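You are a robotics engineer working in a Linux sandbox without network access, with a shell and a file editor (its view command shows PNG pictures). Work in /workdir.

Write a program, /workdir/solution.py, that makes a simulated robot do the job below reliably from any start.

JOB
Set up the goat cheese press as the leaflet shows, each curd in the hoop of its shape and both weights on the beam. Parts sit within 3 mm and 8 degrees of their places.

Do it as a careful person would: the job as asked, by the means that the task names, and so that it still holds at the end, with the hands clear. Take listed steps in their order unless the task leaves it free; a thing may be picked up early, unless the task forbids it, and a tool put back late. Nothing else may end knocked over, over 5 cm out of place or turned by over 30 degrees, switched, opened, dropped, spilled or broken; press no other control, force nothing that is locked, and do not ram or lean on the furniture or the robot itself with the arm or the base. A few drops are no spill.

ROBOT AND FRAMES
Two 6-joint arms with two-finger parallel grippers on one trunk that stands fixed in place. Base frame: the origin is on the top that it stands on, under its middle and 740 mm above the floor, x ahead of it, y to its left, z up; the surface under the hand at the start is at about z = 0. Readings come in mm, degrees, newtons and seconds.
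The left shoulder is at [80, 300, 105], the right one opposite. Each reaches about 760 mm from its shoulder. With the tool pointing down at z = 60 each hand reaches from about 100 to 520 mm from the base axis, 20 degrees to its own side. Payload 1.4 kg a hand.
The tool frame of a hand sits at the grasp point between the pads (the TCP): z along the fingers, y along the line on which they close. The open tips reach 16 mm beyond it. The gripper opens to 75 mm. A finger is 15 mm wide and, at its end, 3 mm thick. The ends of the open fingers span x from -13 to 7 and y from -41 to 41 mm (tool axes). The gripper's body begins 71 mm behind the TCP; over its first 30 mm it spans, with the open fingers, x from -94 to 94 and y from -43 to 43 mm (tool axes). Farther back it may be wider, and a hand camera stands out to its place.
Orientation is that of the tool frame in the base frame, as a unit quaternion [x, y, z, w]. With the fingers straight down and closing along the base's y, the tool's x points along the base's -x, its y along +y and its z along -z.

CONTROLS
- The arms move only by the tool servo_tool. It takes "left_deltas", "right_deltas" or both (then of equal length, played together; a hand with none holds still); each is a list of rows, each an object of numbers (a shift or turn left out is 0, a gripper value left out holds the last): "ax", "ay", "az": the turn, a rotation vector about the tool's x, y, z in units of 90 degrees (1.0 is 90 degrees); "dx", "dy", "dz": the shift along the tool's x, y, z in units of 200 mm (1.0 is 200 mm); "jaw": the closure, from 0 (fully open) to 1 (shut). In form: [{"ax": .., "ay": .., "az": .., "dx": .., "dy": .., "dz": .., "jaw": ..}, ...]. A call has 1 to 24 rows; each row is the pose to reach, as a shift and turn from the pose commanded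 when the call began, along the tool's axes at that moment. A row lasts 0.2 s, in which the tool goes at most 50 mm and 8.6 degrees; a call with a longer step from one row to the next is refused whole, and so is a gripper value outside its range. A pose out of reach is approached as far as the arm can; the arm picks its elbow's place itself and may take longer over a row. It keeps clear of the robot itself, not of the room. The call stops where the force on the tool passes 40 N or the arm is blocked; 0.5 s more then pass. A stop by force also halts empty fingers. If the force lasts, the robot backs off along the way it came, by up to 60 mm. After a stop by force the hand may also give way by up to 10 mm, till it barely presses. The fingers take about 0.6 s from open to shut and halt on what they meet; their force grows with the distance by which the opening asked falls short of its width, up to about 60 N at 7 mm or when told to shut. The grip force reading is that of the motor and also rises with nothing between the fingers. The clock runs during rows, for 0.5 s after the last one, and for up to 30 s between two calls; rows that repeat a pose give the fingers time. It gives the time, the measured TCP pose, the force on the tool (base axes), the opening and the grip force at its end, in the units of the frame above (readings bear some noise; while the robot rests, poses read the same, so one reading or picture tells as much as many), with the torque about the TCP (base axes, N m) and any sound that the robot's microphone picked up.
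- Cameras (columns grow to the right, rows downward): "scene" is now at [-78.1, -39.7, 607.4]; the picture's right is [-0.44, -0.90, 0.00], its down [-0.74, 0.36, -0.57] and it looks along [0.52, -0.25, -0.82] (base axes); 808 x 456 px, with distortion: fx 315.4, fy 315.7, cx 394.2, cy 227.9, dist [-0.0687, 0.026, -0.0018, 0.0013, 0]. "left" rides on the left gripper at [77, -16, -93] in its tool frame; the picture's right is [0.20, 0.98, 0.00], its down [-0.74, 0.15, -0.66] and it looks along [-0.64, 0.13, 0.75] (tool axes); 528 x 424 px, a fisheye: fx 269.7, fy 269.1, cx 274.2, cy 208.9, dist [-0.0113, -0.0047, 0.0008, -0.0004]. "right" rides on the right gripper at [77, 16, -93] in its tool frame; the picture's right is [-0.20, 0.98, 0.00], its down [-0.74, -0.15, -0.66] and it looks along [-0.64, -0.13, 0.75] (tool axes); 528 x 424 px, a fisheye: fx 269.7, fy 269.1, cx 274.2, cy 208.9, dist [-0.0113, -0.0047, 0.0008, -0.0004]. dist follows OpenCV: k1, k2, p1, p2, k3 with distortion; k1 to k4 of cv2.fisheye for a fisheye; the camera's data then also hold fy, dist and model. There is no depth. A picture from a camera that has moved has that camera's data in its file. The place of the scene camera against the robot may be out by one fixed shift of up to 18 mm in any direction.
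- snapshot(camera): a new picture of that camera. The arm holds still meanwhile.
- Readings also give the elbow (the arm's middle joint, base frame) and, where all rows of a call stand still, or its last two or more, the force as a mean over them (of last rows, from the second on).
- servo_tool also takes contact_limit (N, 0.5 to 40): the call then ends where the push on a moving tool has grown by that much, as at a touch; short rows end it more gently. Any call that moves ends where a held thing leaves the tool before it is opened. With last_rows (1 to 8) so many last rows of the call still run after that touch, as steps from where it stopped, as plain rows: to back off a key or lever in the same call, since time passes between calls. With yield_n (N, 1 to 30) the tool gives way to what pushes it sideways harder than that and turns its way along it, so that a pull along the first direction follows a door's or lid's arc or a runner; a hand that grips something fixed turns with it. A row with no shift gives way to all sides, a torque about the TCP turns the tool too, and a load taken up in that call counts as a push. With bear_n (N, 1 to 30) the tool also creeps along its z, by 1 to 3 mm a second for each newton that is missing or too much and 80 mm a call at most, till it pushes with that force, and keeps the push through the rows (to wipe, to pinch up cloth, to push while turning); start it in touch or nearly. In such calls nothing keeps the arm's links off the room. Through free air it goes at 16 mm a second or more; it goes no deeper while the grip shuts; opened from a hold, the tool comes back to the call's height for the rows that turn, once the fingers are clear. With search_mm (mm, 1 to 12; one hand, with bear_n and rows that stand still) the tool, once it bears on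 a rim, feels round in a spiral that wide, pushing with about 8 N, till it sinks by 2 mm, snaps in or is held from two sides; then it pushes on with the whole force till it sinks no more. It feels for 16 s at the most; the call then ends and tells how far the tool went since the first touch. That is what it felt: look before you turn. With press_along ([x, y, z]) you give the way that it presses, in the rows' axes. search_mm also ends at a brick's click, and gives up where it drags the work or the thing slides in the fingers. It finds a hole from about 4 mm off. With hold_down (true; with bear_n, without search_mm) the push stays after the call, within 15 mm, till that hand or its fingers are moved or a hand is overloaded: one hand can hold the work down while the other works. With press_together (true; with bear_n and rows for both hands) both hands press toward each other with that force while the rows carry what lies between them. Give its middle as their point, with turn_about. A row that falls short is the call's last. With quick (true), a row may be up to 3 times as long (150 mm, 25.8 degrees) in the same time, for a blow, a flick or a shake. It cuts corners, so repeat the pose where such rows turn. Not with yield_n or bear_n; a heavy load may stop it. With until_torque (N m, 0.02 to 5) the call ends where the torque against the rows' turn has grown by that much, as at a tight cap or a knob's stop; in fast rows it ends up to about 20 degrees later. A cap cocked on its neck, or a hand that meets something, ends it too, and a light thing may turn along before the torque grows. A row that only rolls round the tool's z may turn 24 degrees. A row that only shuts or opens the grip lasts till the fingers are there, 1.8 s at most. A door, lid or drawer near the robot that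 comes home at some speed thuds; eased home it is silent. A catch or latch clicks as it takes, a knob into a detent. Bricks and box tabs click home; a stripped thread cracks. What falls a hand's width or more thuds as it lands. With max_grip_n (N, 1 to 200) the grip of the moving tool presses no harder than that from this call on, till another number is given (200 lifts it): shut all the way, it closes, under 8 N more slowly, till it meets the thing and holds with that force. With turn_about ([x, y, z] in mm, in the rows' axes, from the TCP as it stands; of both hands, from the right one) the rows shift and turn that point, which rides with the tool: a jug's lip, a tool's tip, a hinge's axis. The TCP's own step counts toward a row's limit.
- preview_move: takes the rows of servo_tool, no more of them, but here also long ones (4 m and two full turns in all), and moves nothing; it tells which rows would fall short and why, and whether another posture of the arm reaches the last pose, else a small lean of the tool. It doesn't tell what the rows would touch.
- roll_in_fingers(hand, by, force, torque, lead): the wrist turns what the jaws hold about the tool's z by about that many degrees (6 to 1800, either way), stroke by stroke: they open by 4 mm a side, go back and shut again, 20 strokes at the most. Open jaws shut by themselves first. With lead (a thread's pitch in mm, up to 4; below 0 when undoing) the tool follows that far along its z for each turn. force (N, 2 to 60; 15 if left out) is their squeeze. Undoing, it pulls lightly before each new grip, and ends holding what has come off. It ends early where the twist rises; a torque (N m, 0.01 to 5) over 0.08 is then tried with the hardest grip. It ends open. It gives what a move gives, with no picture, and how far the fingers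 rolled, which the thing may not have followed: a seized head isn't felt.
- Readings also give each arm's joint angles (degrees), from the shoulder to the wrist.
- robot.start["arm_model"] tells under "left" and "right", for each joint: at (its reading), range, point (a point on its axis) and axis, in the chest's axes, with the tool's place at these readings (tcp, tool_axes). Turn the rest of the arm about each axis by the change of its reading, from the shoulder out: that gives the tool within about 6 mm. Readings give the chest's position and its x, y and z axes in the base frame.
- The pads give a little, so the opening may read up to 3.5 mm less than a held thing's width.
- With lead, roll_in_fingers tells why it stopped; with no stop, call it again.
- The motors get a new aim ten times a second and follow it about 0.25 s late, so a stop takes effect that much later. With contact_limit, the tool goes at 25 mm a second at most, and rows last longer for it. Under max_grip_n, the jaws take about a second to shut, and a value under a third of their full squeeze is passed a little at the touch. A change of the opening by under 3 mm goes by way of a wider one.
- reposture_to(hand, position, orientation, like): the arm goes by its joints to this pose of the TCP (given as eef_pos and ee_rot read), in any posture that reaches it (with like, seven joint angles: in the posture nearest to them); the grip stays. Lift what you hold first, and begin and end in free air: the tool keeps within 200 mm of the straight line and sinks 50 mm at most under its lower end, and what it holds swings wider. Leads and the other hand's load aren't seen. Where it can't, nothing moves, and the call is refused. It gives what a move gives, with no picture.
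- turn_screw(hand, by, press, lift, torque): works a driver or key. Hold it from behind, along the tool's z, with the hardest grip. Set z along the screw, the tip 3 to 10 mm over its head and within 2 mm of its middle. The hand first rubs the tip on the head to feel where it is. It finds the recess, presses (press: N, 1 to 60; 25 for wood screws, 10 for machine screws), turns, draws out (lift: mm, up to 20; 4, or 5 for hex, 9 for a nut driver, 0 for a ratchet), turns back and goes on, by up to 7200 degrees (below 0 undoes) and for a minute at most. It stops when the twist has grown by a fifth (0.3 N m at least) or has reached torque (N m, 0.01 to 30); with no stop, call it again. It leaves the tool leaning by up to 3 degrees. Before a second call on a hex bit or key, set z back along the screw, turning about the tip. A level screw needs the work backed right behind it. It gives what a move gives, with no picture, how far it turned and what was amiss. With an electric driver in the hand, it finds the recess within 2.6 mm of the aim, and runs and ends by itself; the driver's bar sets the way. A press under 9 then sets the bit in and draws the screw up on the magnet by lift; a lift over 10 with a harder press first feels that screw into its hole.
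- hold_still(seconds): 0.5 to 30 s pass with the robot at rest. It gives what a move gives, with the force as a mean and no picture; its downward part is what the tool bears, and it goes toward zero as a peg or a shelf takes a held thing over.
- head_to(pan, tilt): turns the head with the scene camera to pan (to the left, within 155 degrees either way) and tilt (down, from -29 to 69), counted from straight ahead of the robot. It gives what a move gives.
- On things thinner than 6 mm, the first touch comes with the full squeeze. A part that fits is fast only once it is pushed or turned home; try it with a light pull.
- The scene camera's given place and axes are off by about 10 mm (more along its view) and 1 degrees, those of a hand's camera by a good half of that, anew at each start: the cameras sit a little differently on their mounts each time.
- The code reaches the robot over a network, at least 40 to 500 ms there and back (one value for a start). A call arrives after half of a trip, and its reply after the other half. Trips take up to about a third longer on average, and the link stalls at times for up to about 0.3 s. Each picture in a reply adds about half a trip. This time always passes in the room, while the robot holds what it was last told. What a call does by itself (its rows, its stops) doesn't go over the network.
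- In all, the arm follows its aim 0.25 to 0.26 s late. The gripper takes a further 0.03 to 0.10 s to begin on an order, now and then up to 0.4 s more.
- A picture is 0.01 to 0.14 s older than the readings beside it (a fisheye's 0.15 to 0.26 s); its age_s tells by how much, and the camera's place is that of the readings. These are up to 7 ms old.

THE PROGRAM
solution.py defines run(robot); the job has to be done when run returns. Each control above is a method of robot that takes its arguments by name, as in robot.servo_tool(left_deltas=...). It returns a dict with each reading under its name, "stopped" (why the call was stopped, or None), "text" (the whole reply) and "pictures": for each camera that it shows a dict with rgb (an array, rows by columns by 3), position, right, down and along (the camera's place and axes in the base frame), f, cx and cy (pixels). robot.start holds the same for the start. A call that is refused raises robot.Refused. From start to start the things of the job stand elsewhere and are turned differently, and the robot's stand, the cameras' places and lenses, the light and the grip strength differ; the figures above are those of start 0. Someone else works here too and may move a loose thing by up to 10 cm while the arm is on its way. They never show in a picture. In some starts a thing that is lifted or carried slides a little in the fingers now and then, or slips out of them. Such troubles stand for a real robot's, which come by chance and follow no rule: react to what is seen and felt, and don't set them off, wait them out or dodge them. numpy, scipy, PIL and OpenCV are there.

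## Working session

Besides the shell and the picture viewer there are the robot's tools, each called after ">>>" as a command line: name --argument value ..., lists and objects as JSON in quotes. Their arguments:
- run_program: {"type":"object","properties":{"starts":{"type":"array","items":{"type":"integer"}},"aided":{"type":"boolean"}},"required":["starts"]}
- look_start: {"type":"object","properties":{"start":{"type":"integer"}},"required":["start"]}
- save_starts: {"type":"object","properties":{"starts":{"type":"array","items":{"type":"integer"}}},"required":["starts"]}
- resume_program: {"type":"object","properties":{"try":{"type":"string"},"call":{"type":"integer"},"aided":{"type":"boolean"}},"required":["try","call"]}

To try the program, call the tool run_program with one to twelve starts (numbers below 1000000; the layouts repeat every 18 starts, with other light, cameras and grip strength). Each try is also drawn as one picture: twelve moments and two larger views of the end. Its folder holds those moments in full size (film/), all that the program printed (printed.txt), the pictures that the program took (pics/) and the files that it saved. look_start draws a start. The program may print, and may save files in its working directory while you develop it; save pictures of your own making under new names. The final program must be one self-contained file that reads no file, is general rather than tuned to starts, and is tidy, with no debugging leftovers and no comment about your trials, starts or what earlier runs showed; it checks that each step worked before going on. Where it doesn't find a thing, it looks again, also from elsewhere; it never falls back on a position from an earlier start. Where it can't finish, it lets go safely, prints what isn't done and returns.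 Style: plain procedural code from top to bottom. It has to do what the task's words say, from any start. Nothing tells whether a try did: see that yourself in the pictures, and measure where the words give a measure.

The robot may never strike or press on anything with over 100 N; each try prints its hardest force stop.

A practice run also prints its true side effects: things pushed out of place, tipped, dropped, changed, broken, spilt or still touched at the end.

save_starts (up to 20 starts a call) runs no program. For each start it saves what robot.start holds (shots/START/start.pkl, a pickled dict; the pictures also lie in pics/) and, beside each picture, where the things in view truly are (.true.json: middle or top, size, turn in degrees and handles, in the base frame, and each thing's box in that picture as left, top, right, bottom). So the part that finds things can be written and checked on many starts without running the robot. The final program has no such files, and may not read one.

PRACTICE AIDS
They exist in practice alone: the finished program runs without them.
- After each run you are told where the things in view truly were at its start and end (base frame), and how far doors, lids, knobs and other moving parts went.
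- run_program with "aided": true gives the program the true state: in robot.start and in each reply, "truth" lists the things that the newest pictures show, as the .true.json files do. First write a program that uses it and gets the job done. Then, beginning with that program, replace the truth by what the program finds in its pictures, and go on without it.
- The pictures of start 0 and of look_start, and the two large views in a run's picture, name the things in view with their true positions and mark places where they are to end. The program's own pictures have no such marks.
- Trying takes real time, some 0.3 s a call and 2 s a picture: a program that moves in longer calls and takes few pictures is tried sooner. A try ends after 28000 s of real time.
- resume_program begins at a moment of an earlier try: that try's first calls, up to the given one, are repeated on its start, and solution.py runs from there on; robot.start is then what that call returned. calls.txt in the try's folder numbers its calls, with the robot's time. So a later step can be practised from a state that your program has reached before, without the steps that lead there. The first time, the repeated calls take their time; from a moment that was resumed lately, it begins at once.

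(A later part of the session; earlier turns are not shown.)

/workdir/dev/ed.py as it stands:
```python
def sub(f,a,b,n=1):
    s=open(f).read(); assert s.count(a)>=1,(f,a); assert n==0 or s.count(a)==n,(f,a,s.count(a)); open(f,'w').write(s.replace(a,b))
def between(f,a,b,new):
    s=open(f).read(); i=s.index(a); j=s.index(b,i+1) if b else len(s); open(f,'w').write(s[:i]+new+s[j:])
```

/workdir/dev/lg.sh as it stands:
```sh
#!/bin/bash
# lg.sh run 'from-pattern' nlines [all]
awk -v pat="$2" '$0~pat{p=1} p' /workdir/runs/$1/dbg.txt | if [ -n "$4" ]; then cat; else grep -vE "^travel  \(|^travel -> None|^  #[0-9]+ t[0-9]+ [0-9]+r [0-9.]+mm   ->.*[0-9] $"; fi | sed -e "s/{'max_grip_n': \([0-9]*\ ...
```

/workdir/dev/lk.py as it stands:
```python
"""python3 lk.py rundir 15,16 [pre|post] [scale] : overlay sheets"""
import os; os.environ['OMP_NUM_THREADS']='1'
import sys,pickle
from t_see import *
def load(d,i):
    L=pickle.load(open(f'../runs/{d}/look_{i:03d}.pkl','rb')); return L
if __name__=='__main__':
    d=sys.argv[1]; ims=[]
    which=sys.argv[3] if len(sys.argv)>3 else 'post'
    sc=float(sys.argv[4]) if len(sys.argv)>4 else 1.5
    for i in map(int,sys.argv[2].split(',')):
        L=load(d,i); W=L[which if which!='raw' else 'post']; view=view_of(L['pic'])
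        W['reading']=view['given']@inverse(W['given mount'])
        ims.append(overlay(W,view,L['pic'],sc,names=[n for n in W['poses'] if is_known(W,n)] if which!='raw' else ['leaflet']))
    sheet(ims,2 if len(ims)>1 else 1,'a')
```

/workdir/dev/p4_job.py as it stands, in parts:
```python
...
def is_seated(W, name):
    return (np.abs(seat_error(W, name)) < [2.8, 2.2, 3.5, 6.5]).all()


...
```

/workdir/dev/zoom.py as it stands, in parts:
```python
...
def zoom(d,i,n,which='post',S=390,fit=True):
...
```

```bash
cd /workdir
grep -h SEATED runs/008_start[024]/dbg.txt | cut -c1-120; dev/lg.sh 008_start3 "put_in_place tray" 24; echo; dev/lg.sh 008_start0 "put_in_place round plate" 60 | cut -c1-150
```

```text
SEATED? tray est True [1.8 0.9 0.3 -0.1] true True [0.1 -1.0 0.0 0.0 0.0]
SEATED? square plate est True [1.4 0.1 0.0 -0.1] true True [-0.8 0.7 0.0 0.0 1.0]
SEATED? tray est True [1.6 1.0 0.2 -0.2] true True [0.0 -1.0 0.0 0.0 -1.0]
SEATED? square plate est True [1.0 0.2 0.0 0.1] true True [0.0 -2.0 0.0 0.0 -1.0]
SEATED? round plate est True [2.7 0.1 0.0 0.0] true False [-1.0 -1.0 -1.0 5.0 0.0]
SEATED? round plate est True [2.7 0.1 0.0 0.0] true True [-1.0 -1.0 0.0 0.0 0.0]
SEATED? oval plate est True [0.8 0.0 0.0 -0.1] true True [-1.1 0.0 0.0 0.0 -1.0]
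SEATED? square hoop est True [0.9 0.3 0.1 0.3] true True [0.0 -1.0 -0.2 0.0 1.0]
SEATED? round hoop est True [1.2 0.3 0.0 0.0] true True [-2.0 -1.0 -0.2 0.0 0.0]
SEATED? oval hoop est True [1.0 0.4 0.1 0.2] true True [-0.1 -1.0 -0.2 0.0 0.0]
SEATED? square curd est True [2.3 -0.5 2.5 -0.4] true True [-1.0 -2.0 0.0 0.0 0.0]
SEATED? round curd est True [0.3 0.0 0.0 0.0] true True [-1.0 -1.0 0.0 0.0 0.0]
SEATED? oval curd est True [1.4 -0.6 3.3 -1.6] true True [0.9 -1.0 0.0 0.0 -2.0]
SEATED? square follower est True [0.9 -0.0 0.1 0.4] true True [0.0 0.0 0.0 0.0 1.0]
SEATED? round follower est True [0.4 0.0 0.1 0.0] true True [-1.0 -1.0 0.0 0.0 0.0]
SEATED? oval follower est True [0.9 -0.1 0.0 -0.4] true True [-1.1 0.0 0.0 0.0 0.0]
SEATED? beam est True [0.4 0.2 0.0 -0.1] true True [0.0 0.0 0.0 0.0 0.0]
SEATED? first weight est True [0.9 -0.0 0.1 0.0] true True [1.0 -1.0 0.0 0.0 0.0]
SEATED? second weight est True [0.9 -0.0 0.1 0.0] true True [1.0 0.0 0.0 0.0 0.0]
SEATED? tray est True [1.3 0.9 0.1 0.1] true True [-0.1 -1.0 0.0 0.0 1.0]
SEATED? square plate est True [1.0 0.4 0.1 0.4] true True [-0.5 0.9 0.0 0.0 1.0]
SEATED? round plate est True [1.6 0.3 0.1 0.0] true True [1.4 -2.0 0.0 0.0 0.0]
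SEATED? oval plate est True [1.2 0.5 0.1 -0.3] true True [0.9 -0.2 0.0 0.0 0.0]
SEATED? square hoop est True [0.3 0.3 0.1 -0.1] true True [1.5 0.7 -0.2 0.0 1.0]
SEATED? round hoop est True [0.4 0.4 0.1 0.0] true True [1.4 -2.0 -0.2 0.0 0.0]
SEATED? oval hoop est True [0.6 0.4 0.1 0.5] true True [1.9 -0.3 -0.2 0.0 1.0]
SEATED? square curd est True [1.3 -0.1 0.1 -0.2] true True [0.4 -0.2 0.0 0.0 1.0]
SEATED? round curd est True [0.8 0.0 0.0 0.0] true True [1.4 -2.0 0.0 0.0 0.0]
SEATED? oval curd est True [1.8 -0.1 0.3 -1.9] true True [2.1 1.7 0.0 0.0 -1.0]
SEATED? square follower est True [0.2 -0.0 0.0 -0.2] true True [1.6 1.7 0.0 0.0 1.0]
SEATED? round follower est True [0.5 -0.0 0.2 0.0] true True [0.4 -1.9 0.0 0.0 0.0]
SEATED? oval follower est True [0.5 -0.0 0.1 0.1] true True [1.0 0.8 0.0 0.0 0.0]
SEATED? beam est True [0.8 0.0 0.2 -0.3] true True [-1.0 0.1 0.0 0.0 0.0]
SEATED? first weight est True [0.3 -0.1 0.1 0.0] true True [-0.3 -0.3 0.0 0.0 0.0]
SEATED? second weight est True [0.4 -0.0 0.1 0.0] true True [-0.7 0.4 0.0 0.0 0.0]
put_in_place tray (call 18, real 109s)
pick_up tray (call 18, real 109s)
  #19 t60 2r 0.0mm 0.76 g200 -> [274.7 -536.9 202.1] F [0.2 -0.6 0.3] op 17.6 0.1 
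 L8 tra!67/3 bas79/3 oh74/7 rf99/3 sp100/1   tool [398.6 -123.4 60.1]
  #23 t70 5r 34.5mm  cl -> [410.3 -128.9 23.7] F [1.0 0.5 0.6] op 17.6 0.0 
 L9 tra77/2 bas94/6 oh86/5 sp100/1 rf81/1   tool [397.3 -124.3 25.5]
  #26 t80 22r 17.3mm   -> [445.8 -125.5 19.5] F [3.2 1.6 0.7] op 17.7 1.0  right hand out of reach, approached as far as the arm can: row 17 (row 17: joint 6 at its end (1 is 
  #27 t81 22r 19.5mm   -> [444.5 -124.3 19.1] F [2.0 1.2 0.7] op 17.7 1.6  right hand out of reach, approached as far as the arm can: row 2 (row 2: joint 6 at its end (1 is at
  #28 t82 2r 0.0mm 1.0 g200 -> [445.0 -123.6 19.8] F [2.0 -0.5 1.7] op 2.0 54.9 
 L10 tra!7/6 sw86/2 bas97/15   tool [423.0 -123.7 32.3]
    tra vs seat [159.3 186.3 -5.6] [1.5 -4.6] inhand [12.3 -48.3 26.5]  | truth z [6.0, 41.0] tilt 9 err [5.5 -0.7 1.4 -61.6]
pick_up -> True
set_aside tray (call 30, real 145s)
travel -> no free way
 L11 tra!6/6 sw88/2 bas97/15   tool [423.2 -123.8 32.8]
    tra vs seat [159.5 186.1 -5.1] [1.5 -4.6] inhand [12.3 -48.3 26.5] [0.0 0.0 0.0] | truth z [6.0, 41.0] tilt 9 err [4.7 -0.9 0.9 -61.6]
  #32 t93 22r 8.1mm  cl -> [445.0 -128.3 29.9] F [-0.1 0.4 -2.2] op 2.0 55.1 
  #33 t98 22r 7.6mm  cl -> [452.4 -131.1 30.4] F [-3.5 -1.0 -1.4] op 2.0 55.7 
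  #34 t103 22r 6.9mm  cl -> [460.5 -133.9 31.1] F [-1.3 -0.8 -0.8] op 2.3 54.8 
  #35 t108 22r 6.4mm  cl -> [468.4 -139.0 32.4] F [4.8 2.2 2.2] op 2.3 54.5 
  #36 t113 22r 6.1mm  cl -> [468.0 -139.7 32.4] F [-4.3 0.0 0.3] op 2.3 54.5 
  #37 t118 22r 5.7mm  cl -> [471.1 -143.8 33.5] F [2.2 1.3 4.4] op 2.3 54.6 
  #38 t123 22r 5.6mm  cl -> [482.5 -155.8 34.0] F [1.5 -3.2 5.7] op 2.5 55.4 
  #39 t128 21r 5.6mm  cl -> [487.8 -147.6 33.7] F [6.3 1.7 8.2] op 3.5 55.6 

put_in_place round plate (call 87, real 256s)
pick_up round plate (call 87, real 257s)
  #88 t162 2r 0.0mm 0.052 g200 -> [273.9 -369.7 94.0] F [0.1 -1.0 0.5] op 71.1 0.0 
 L25 tra87/0 oh91/7 fw89/5 sw87/2 bas89/2 rp100/3 rf88/2 lea100/2 bea98/1 sf100/3   tool [224.1 -83.7 59.9]
  #93 t176 6r 40.0mm  cl -> [239.0 -62.5 19.6] F [-2.0 -2.3 -0.5] op 71.1 0.0 
 L26 tra87/2 fw84/4 bas83/7 oh78/6 rp96/6 sw83/4 rf81/1 lea100/5   tool [244.6 -72.4 23.3]
  #98 t181 2r 0.0mm 1.0 g25 -> [241.9 -61.9 16.3] F [-0.4 0.7 -0.8] op 55.5 20.5 
 L27 oh77/10 tra78/1 fw85/3 bas80/3 sw77/2 rp93/0 lea100/1   tool [239.5 -77.7 32.1]
    rp vs seat [-22.4 143.6 -12.2] [0.4 0.0] inhand [6.5 0.0 18.2]  | truth z [13.0, 28.0] tilt 0 err [-3.1 0.1 0.1 -1.4]
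pick_up -> True
set_in_seat round plate (call 100, real 282s)
  #101 t189 23r 146.7mm   -> [250.1 -209.8 74.2] F [0.9 -0.1 1.1] op 55.5 20.1  right hand out of reach, approached as far as the arm can: row 21 (row
 L28 tra84/10 oh76/1 rf95/5 bea98/2 sf100/3 sw90/3 rp98/0 lea100/5 bas79/3 fw96/1   tool [261.0 -223.0 79.6]
    rp vs seat [-1.3 -1.1 35.2] [0.7 0.0] inhand [6.4 -0.0 18.4] [0.1 -0.5 -0.0] | truth z [59.0, 76.0] tilt 1 err [0.0 0.5 1.5 -1.4]
  #103 t190 4r 26.0mm   -> [250.3 -209.9 73.0] F [0.5 -1.6 0.1] op 55.5 20.6  right hand out of reach, approached as far as the arm can: row 1 (row 1:
 L29 tra86/3 oh78/3 rf97/3 bea99/1 sf100/2 sw90/3 lea100/3 rp98/0 bas78/3 fw92/1   tool [261.2 -222.9 78.1]
    rp vs seat [-1.0 -1.0 33.6] [0.8 0.0] inhand [6.4 -0.1 18.5] [0.1 -0.5 -0.0] | truth z [58.0, 74.0] tilt 1 err [-0.7 -0.4 0.9 -1.5]
  #105 t191 4r 24.5mm   -> [250.3 -209.9 73.0] F [0.3 -0.9 1.7] op 55.5 20.6  right hand out of reach, approached as far as the arm can: row 1 (row 1:
 L30 tra85/2 oh77/1 rf96/3 bea98/1 sf100/2 sw90/3 rp90/0 lea100/3 bas78/3 fw96/1   tool [261.1 -222.9 78.1]
    rp vs seat [-1.0 -1.0 33.6] [0.8 0.0] inhand [6.4 -0.1 18.5] [0.0 -0.6 -0.0] | truth z [58.0, 74.0] tilt 1 err [-0.7 -0.5 0.9 -1.5]
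  #107 t192 4r 24.4mm   -> [250.3 -209.9 72.9] F [0.4 -1.1 0.6] op 55.5 20.7  right hand out of reach, approached as far as the arm can: row 1 (row 1:
 L31 tra85/2 oh77/1 rf99/3 bea98/1 sf100/2 sw90/3 rp93/0 lea100/2 bas78/2 fw96/1   tool [261.1 -222.9 78.1]
    rp vs seat [-1.1 -1.1 33.6] [0.8 0.0] inhand [6.4 -0.1 18.5] [0.0 -0.6 -0.0] | truth z [58.0, 74.0] tilt 1 err [-0.8 -0.5 0.9 -1.5]
  #109 t194 4r 24.4mm   -> [250.2 -209.9 72.9] F [-0.4 -1.4 0.2] op 55.5 20.0  right hand out of reach, approached as far as the arm can: row 1 (row 1
 L32 tra87/1 oh80/1 rf97/3 bea98/1 sf100/2 sw90/2 rp93/0 lea100/2 bas80/2 fw92/1   tool [261.0 -222.9 78.0]
    rp vs seat [-1.1 -1.1 33.5] [0.8 0.0] inhand [6.4 -0.1 18.5] [0.0 -0.6 -0.0] | truth z [58.0, 74.0] tilt 1 err [-0.8 -0.5 0.8 -1.5]
  #111 t195 4r 24.4mm   -> [250.2 -209.9 72.9] F [0.3 -0.4 0.8] op 55.5 20.5  right hand out of reach, approached as far as the arm can: row 1 (row 1:
  #112 t196 8r 31.7mm  cl -> [250.8 -209.6 70.8] F [0.5 -0.6 0.0] op 55.5 20.3  right hand out of reach, approached as far as the arm can: row 1 (row 
 L33 tra86/1 oh80/3 rf93/4 bea98/2 sf100/2 sw92/2 rp95/0 lea98/2 bas76/2 fw88/1   tool [261.2 -222.8 76.0]
    rp vs seat [-0.9 -1.0 31.5] [0.8 0.0] inhand [6.4 -0.2 18.5] [0.0 -0.6 -0.0] | truth z [56.0, 72.0] tilt 1 err [-0.5 -0.4 0.8 -1.5]
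  #114 t197 3r 17.3mm   -> [250.8 -209.6 70.7] F [-0.3 -0.1 0.5] op 55.5 20.9  right hand out of reach, approached as far as the arm can: row 1 (row 1
 L34 tra83/1 oh83/1 rf93/3 bea98/1 sf100/2 sw92/2 rp90/0 lea100/1 bas78/2 fw92/1   tool [261.1 -222.8 75.9]
    rp vs seat [-1.0 -1.0 31.4] [0.6 0.0] inhand [6.4 -0.2 18.4] [0.1 -0.3 -0.1] | truth z [56.0, 72.0] tilt 1 err [-0.6 -0.4 0.7 -1.5]
  #116 t199 4r 22.2mm   -> [250.8 -209.6 70.7] F [-0.9 -0.4 -0.1] op 55.5 20.4  right hand out of reach, approached as far as the arm can: row 1 (row 
 L35 tra83/1 oh80/1 rf95/2 bea98/1 sf100/2 sw90/2 rp95/0 lea98/1 bas74/2 fw92/0   tool [261.1 -222.8 75.8]
    rp vs seat [-1.0 -1.1 31.4] [0.6 0.0] inhand [6.5 -0.2 18.4] [0.1 -0.3 -0.1] | truth z [56.0, 72.0] tilt 1 err [-0.6 -0.5 0.7 -1.5]
  #118 t200 4r 22.2mm   -> [250.7 -209.6 70.6] F [0.0 -0.2 0.7] op 55.5 20.3  right hand out of reach, approached as far as the arm can: row 1 (row 1:
 L36 tra83/1 oh74/0 rf96/2 bea98/1 sf100/2 sw90/2 rp98/0 lea100/1 bas78/3 fw88/0   tool [261.0 -222.9 75.8]
    rp vs seat [-1.1 -1.1 31.3] [0.6 0.0] inhand [6.5 -0.2 18.4] [0.1 -0.3 -0.1] | truth z [56.0, 72.0] tilt 1 err [-0.6 -0.5 0.6 -1.5]
  #120 t201 4r 22.2mm   -> [250.7 -209.7 70.6] F [0.2 -0.3 0.1] op 55.5 20.8  right hand out of reach, approached as far as the arm can: row 1 (row 1:
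 L37 tra84/1 oh74/0 rf95/2 bea98/0 sf100/2 sw88/2 rp91/0 lea100/1 bas78/2 fw88/0   tool [261.0 -222.9 75.8]
    rp vs seat [-1.1 -1.1 31.3] [0.6 0.0] inhand [6.5 -0.2 18.4] [0.1 -0.3 -0.1] | truth z [56.0, 72.0] tilt 1 err [-0.6 -0.5 0.6 -1.5]
  #122 t202 4r 22.1mm   -> [250.7 -209.7 70.6] F [-0.5 -0.1 -0.6] op 55.5 20.6  right hand out of reach, approached as far as the arm can: row 1 (row 
 L38 tra86/1 oh77/0 rf96/2 bea98/0 sf100/1 sw88/2 rp93/0 lea100/1 bas76/2 fw88/0   tool [261.0 -222.9 75.7]
    rp vs seat [-1.1 -1.1 31.2] [0.6 0.0] inhand [6.5 -0.2 18.3] [0.1 -0.3 -0.1] | truth z [56.0, 72.0] tilt 1 err [-0.6 -0.5 0.5 -1.5]
  #124 t204 4r 22.1mm   -> [250.7 -209.7 70.5] F [0.0 0.6 1.3] op 55.5 20.4  right hand out of reach, approached as far as the arm can: row 1 (row 1: 
  #125 t204 7r 29.3mm  cl -> [250.7 -209.7 70.5] F [0.1 -0.5 -1.1] op 55.5 21.1  right hand out of reach, approached as far as the arm can: row 1 (row
 L39 tra85/1 oh78/2 rf97/3 bea98/1 sf100/1 sw87/2 rp93/0 lea100/1 bas78/2 fw88/0   tool [261.0 -222.9 75.8]
    rp vs seat [-1.1 -1.2 31.3] [0.6 0.0] inhand [6.5 -0.2 18.4] [0.1 -0.3 -0.1] | truth z [56.0, 72.0] tilt 1 err [-0.6 -0.6 0.6 -1.5]
  #127 t206 3r 17.1mm   -> [250.7 -209.7 70.5] F [0.8 -0.2 0.2] op 55.5 20.8  right hand out of reach, approached as far as the arm can: row 1 (row 1:
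 L40 tra85/0 oh78/0 rf98/2 bea98/1 sf100/1 sw88/2 rp93/0 lea100/1 bas76/2 fw88/0   tool [261.0 -222.9 75.7]
    rp vs seat [-1.2 -1.1 31.2] [0.6 0.0] inhand [6.5 -0.2 18.3] [0.1 -0.4 -0.1] | truth z [56.0, 72.0] tilt 1 err [-0.7 -0.5 0.5 -1.5]
  #129 t207 4r 22.0mm   -> [250.7 -209.7 70.5] F [-0.8 -0.1 -0.1] op 55.5 20.7  right hand out of reach, approached as far as the arm can: row 1 (row 
 L41 tra85/0 oh77/0 rf96/2 bea98/0 sf100/1 sw87/2 rp91/0 lea100/0 bas78/2 fw88/0   tool [260.9 -222.9 75.7]
    rp vs seat [-1.2 -1.2 31.2] [0.6 0.0] inhand [6.5 -0.2 18.3] [0.1 -0.4 -0.1] | truth z [56.0, 72.0] tilt 1 err [-0.7 -0.6 0.5 -1.5]
  #131 t208 4r 22.0mm   -> [250.6 -209.7 70.4] F [-0.4 -0.1 -0.4] op 55.5 20.0  right hand out of reach, approached as far as the arm can: row 1 (row 
 L42 tra84/0 oh77/0 rf95/2 bea98/0 sf100/1 sw90/2 rp91/0 lea100/0 bas76/2 fw88/0   tool [260.9 -222.9 75.7]
    rp vs seat [-1.3 -1.2 31.2] [0.6 0.0] inhand [6.5 -0.2 18.3] [0.1 -0.3 -0.1] | truth z [56.0, 72.0] tilt 1 err [-0.7 -0.6 0.5 -1.5]
  #133 t210 4r 22.0mm   -> [250.6 -209.7 70.4] F [-1.1 -0.7 -0.4] op 55.5 20.7  right hand out of reach, approached as far as the arm can: row 1 (row 
 L43 tra89/1 oh73/0 rf96/2 bea98/0 sf100/1 sw88/2 rp98/0 lea100/0 bas76/2 fw92/0   tool [260.9 -223.0 75.6]
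```

View /workdir/runs/008_start4/film.png

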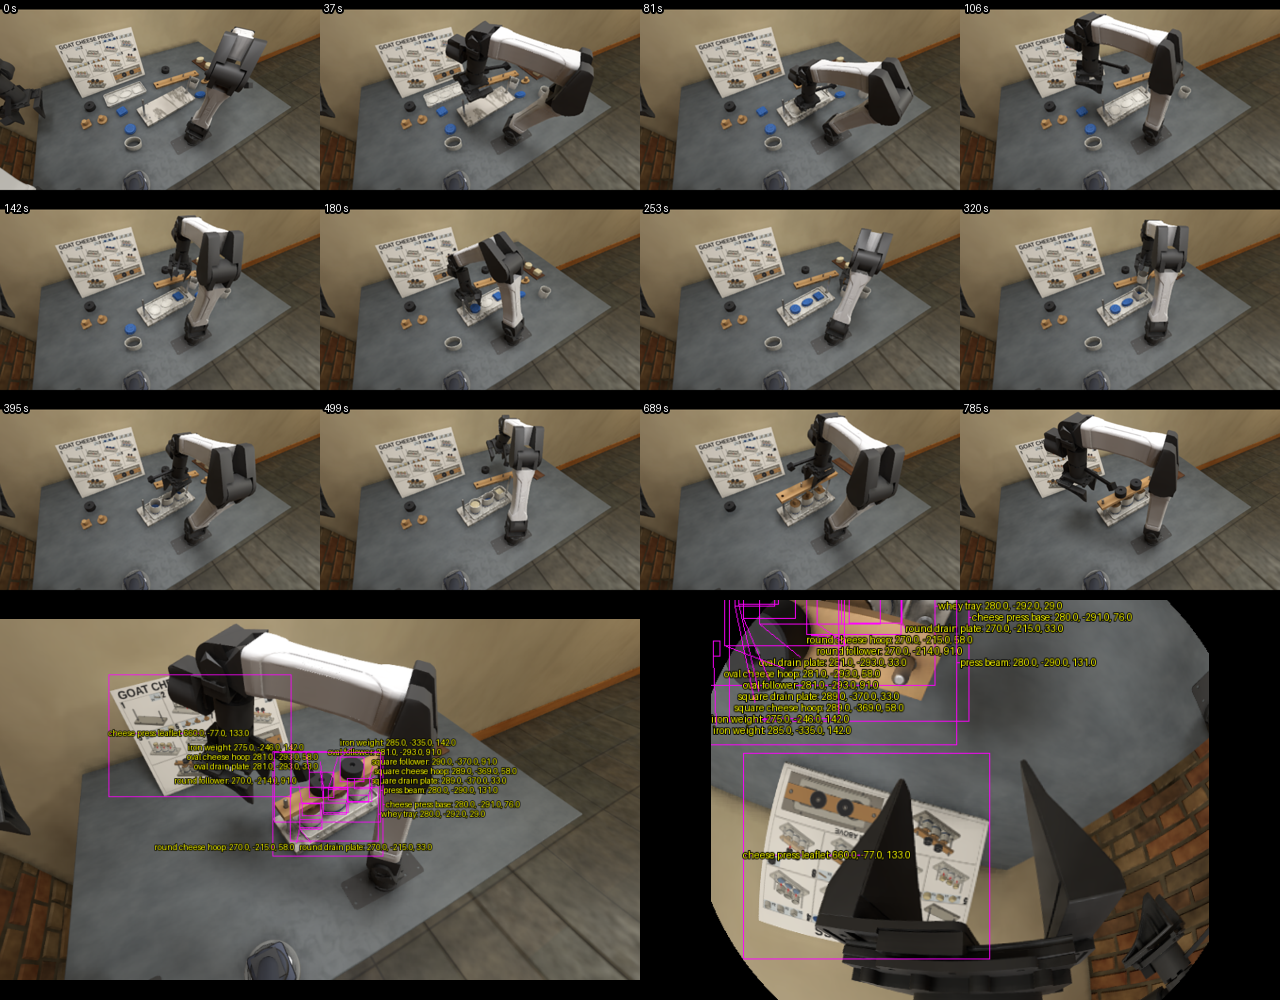

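```bash
cd /workdir; ls dev runs; wc -l dev/p*.py; nproc; free -g
```

```text
dev:
__pycache__
ba.py
ba0.pkl
ba1.pkl
ba2.py
col.py
d1.py
d2.py
d3.py
dbg.py
ed.py
err.py
fing.py
kin.py
lg.sh
lib0.py
lk.py
old1
p1_geom.py
p2_see.py
p3_plan.py
p4_job.py
rect.py
show.py
t_len.py
t_plan.py
t_see.py
t_tray.py
tri.py
vis0.py
vis1.py
zoom.py

runs:
002_start1
003_start0
004_start0
005_start1
005_start2
005_start3
006_start0
006_start1
007_start0
007_start1
007_start2
008_start0
008_start2
008_start3
008_start4
  421 dev/p1_geom.py
  446 dev/p2_see.py
  254 dev/p3_plan.py
  464 dev/p4_job.py
 1585 total
2
               total        used        free      shared  buff/cache   available
Mem:               3           0           3           0           0           3
Swap:              0           0           0
```

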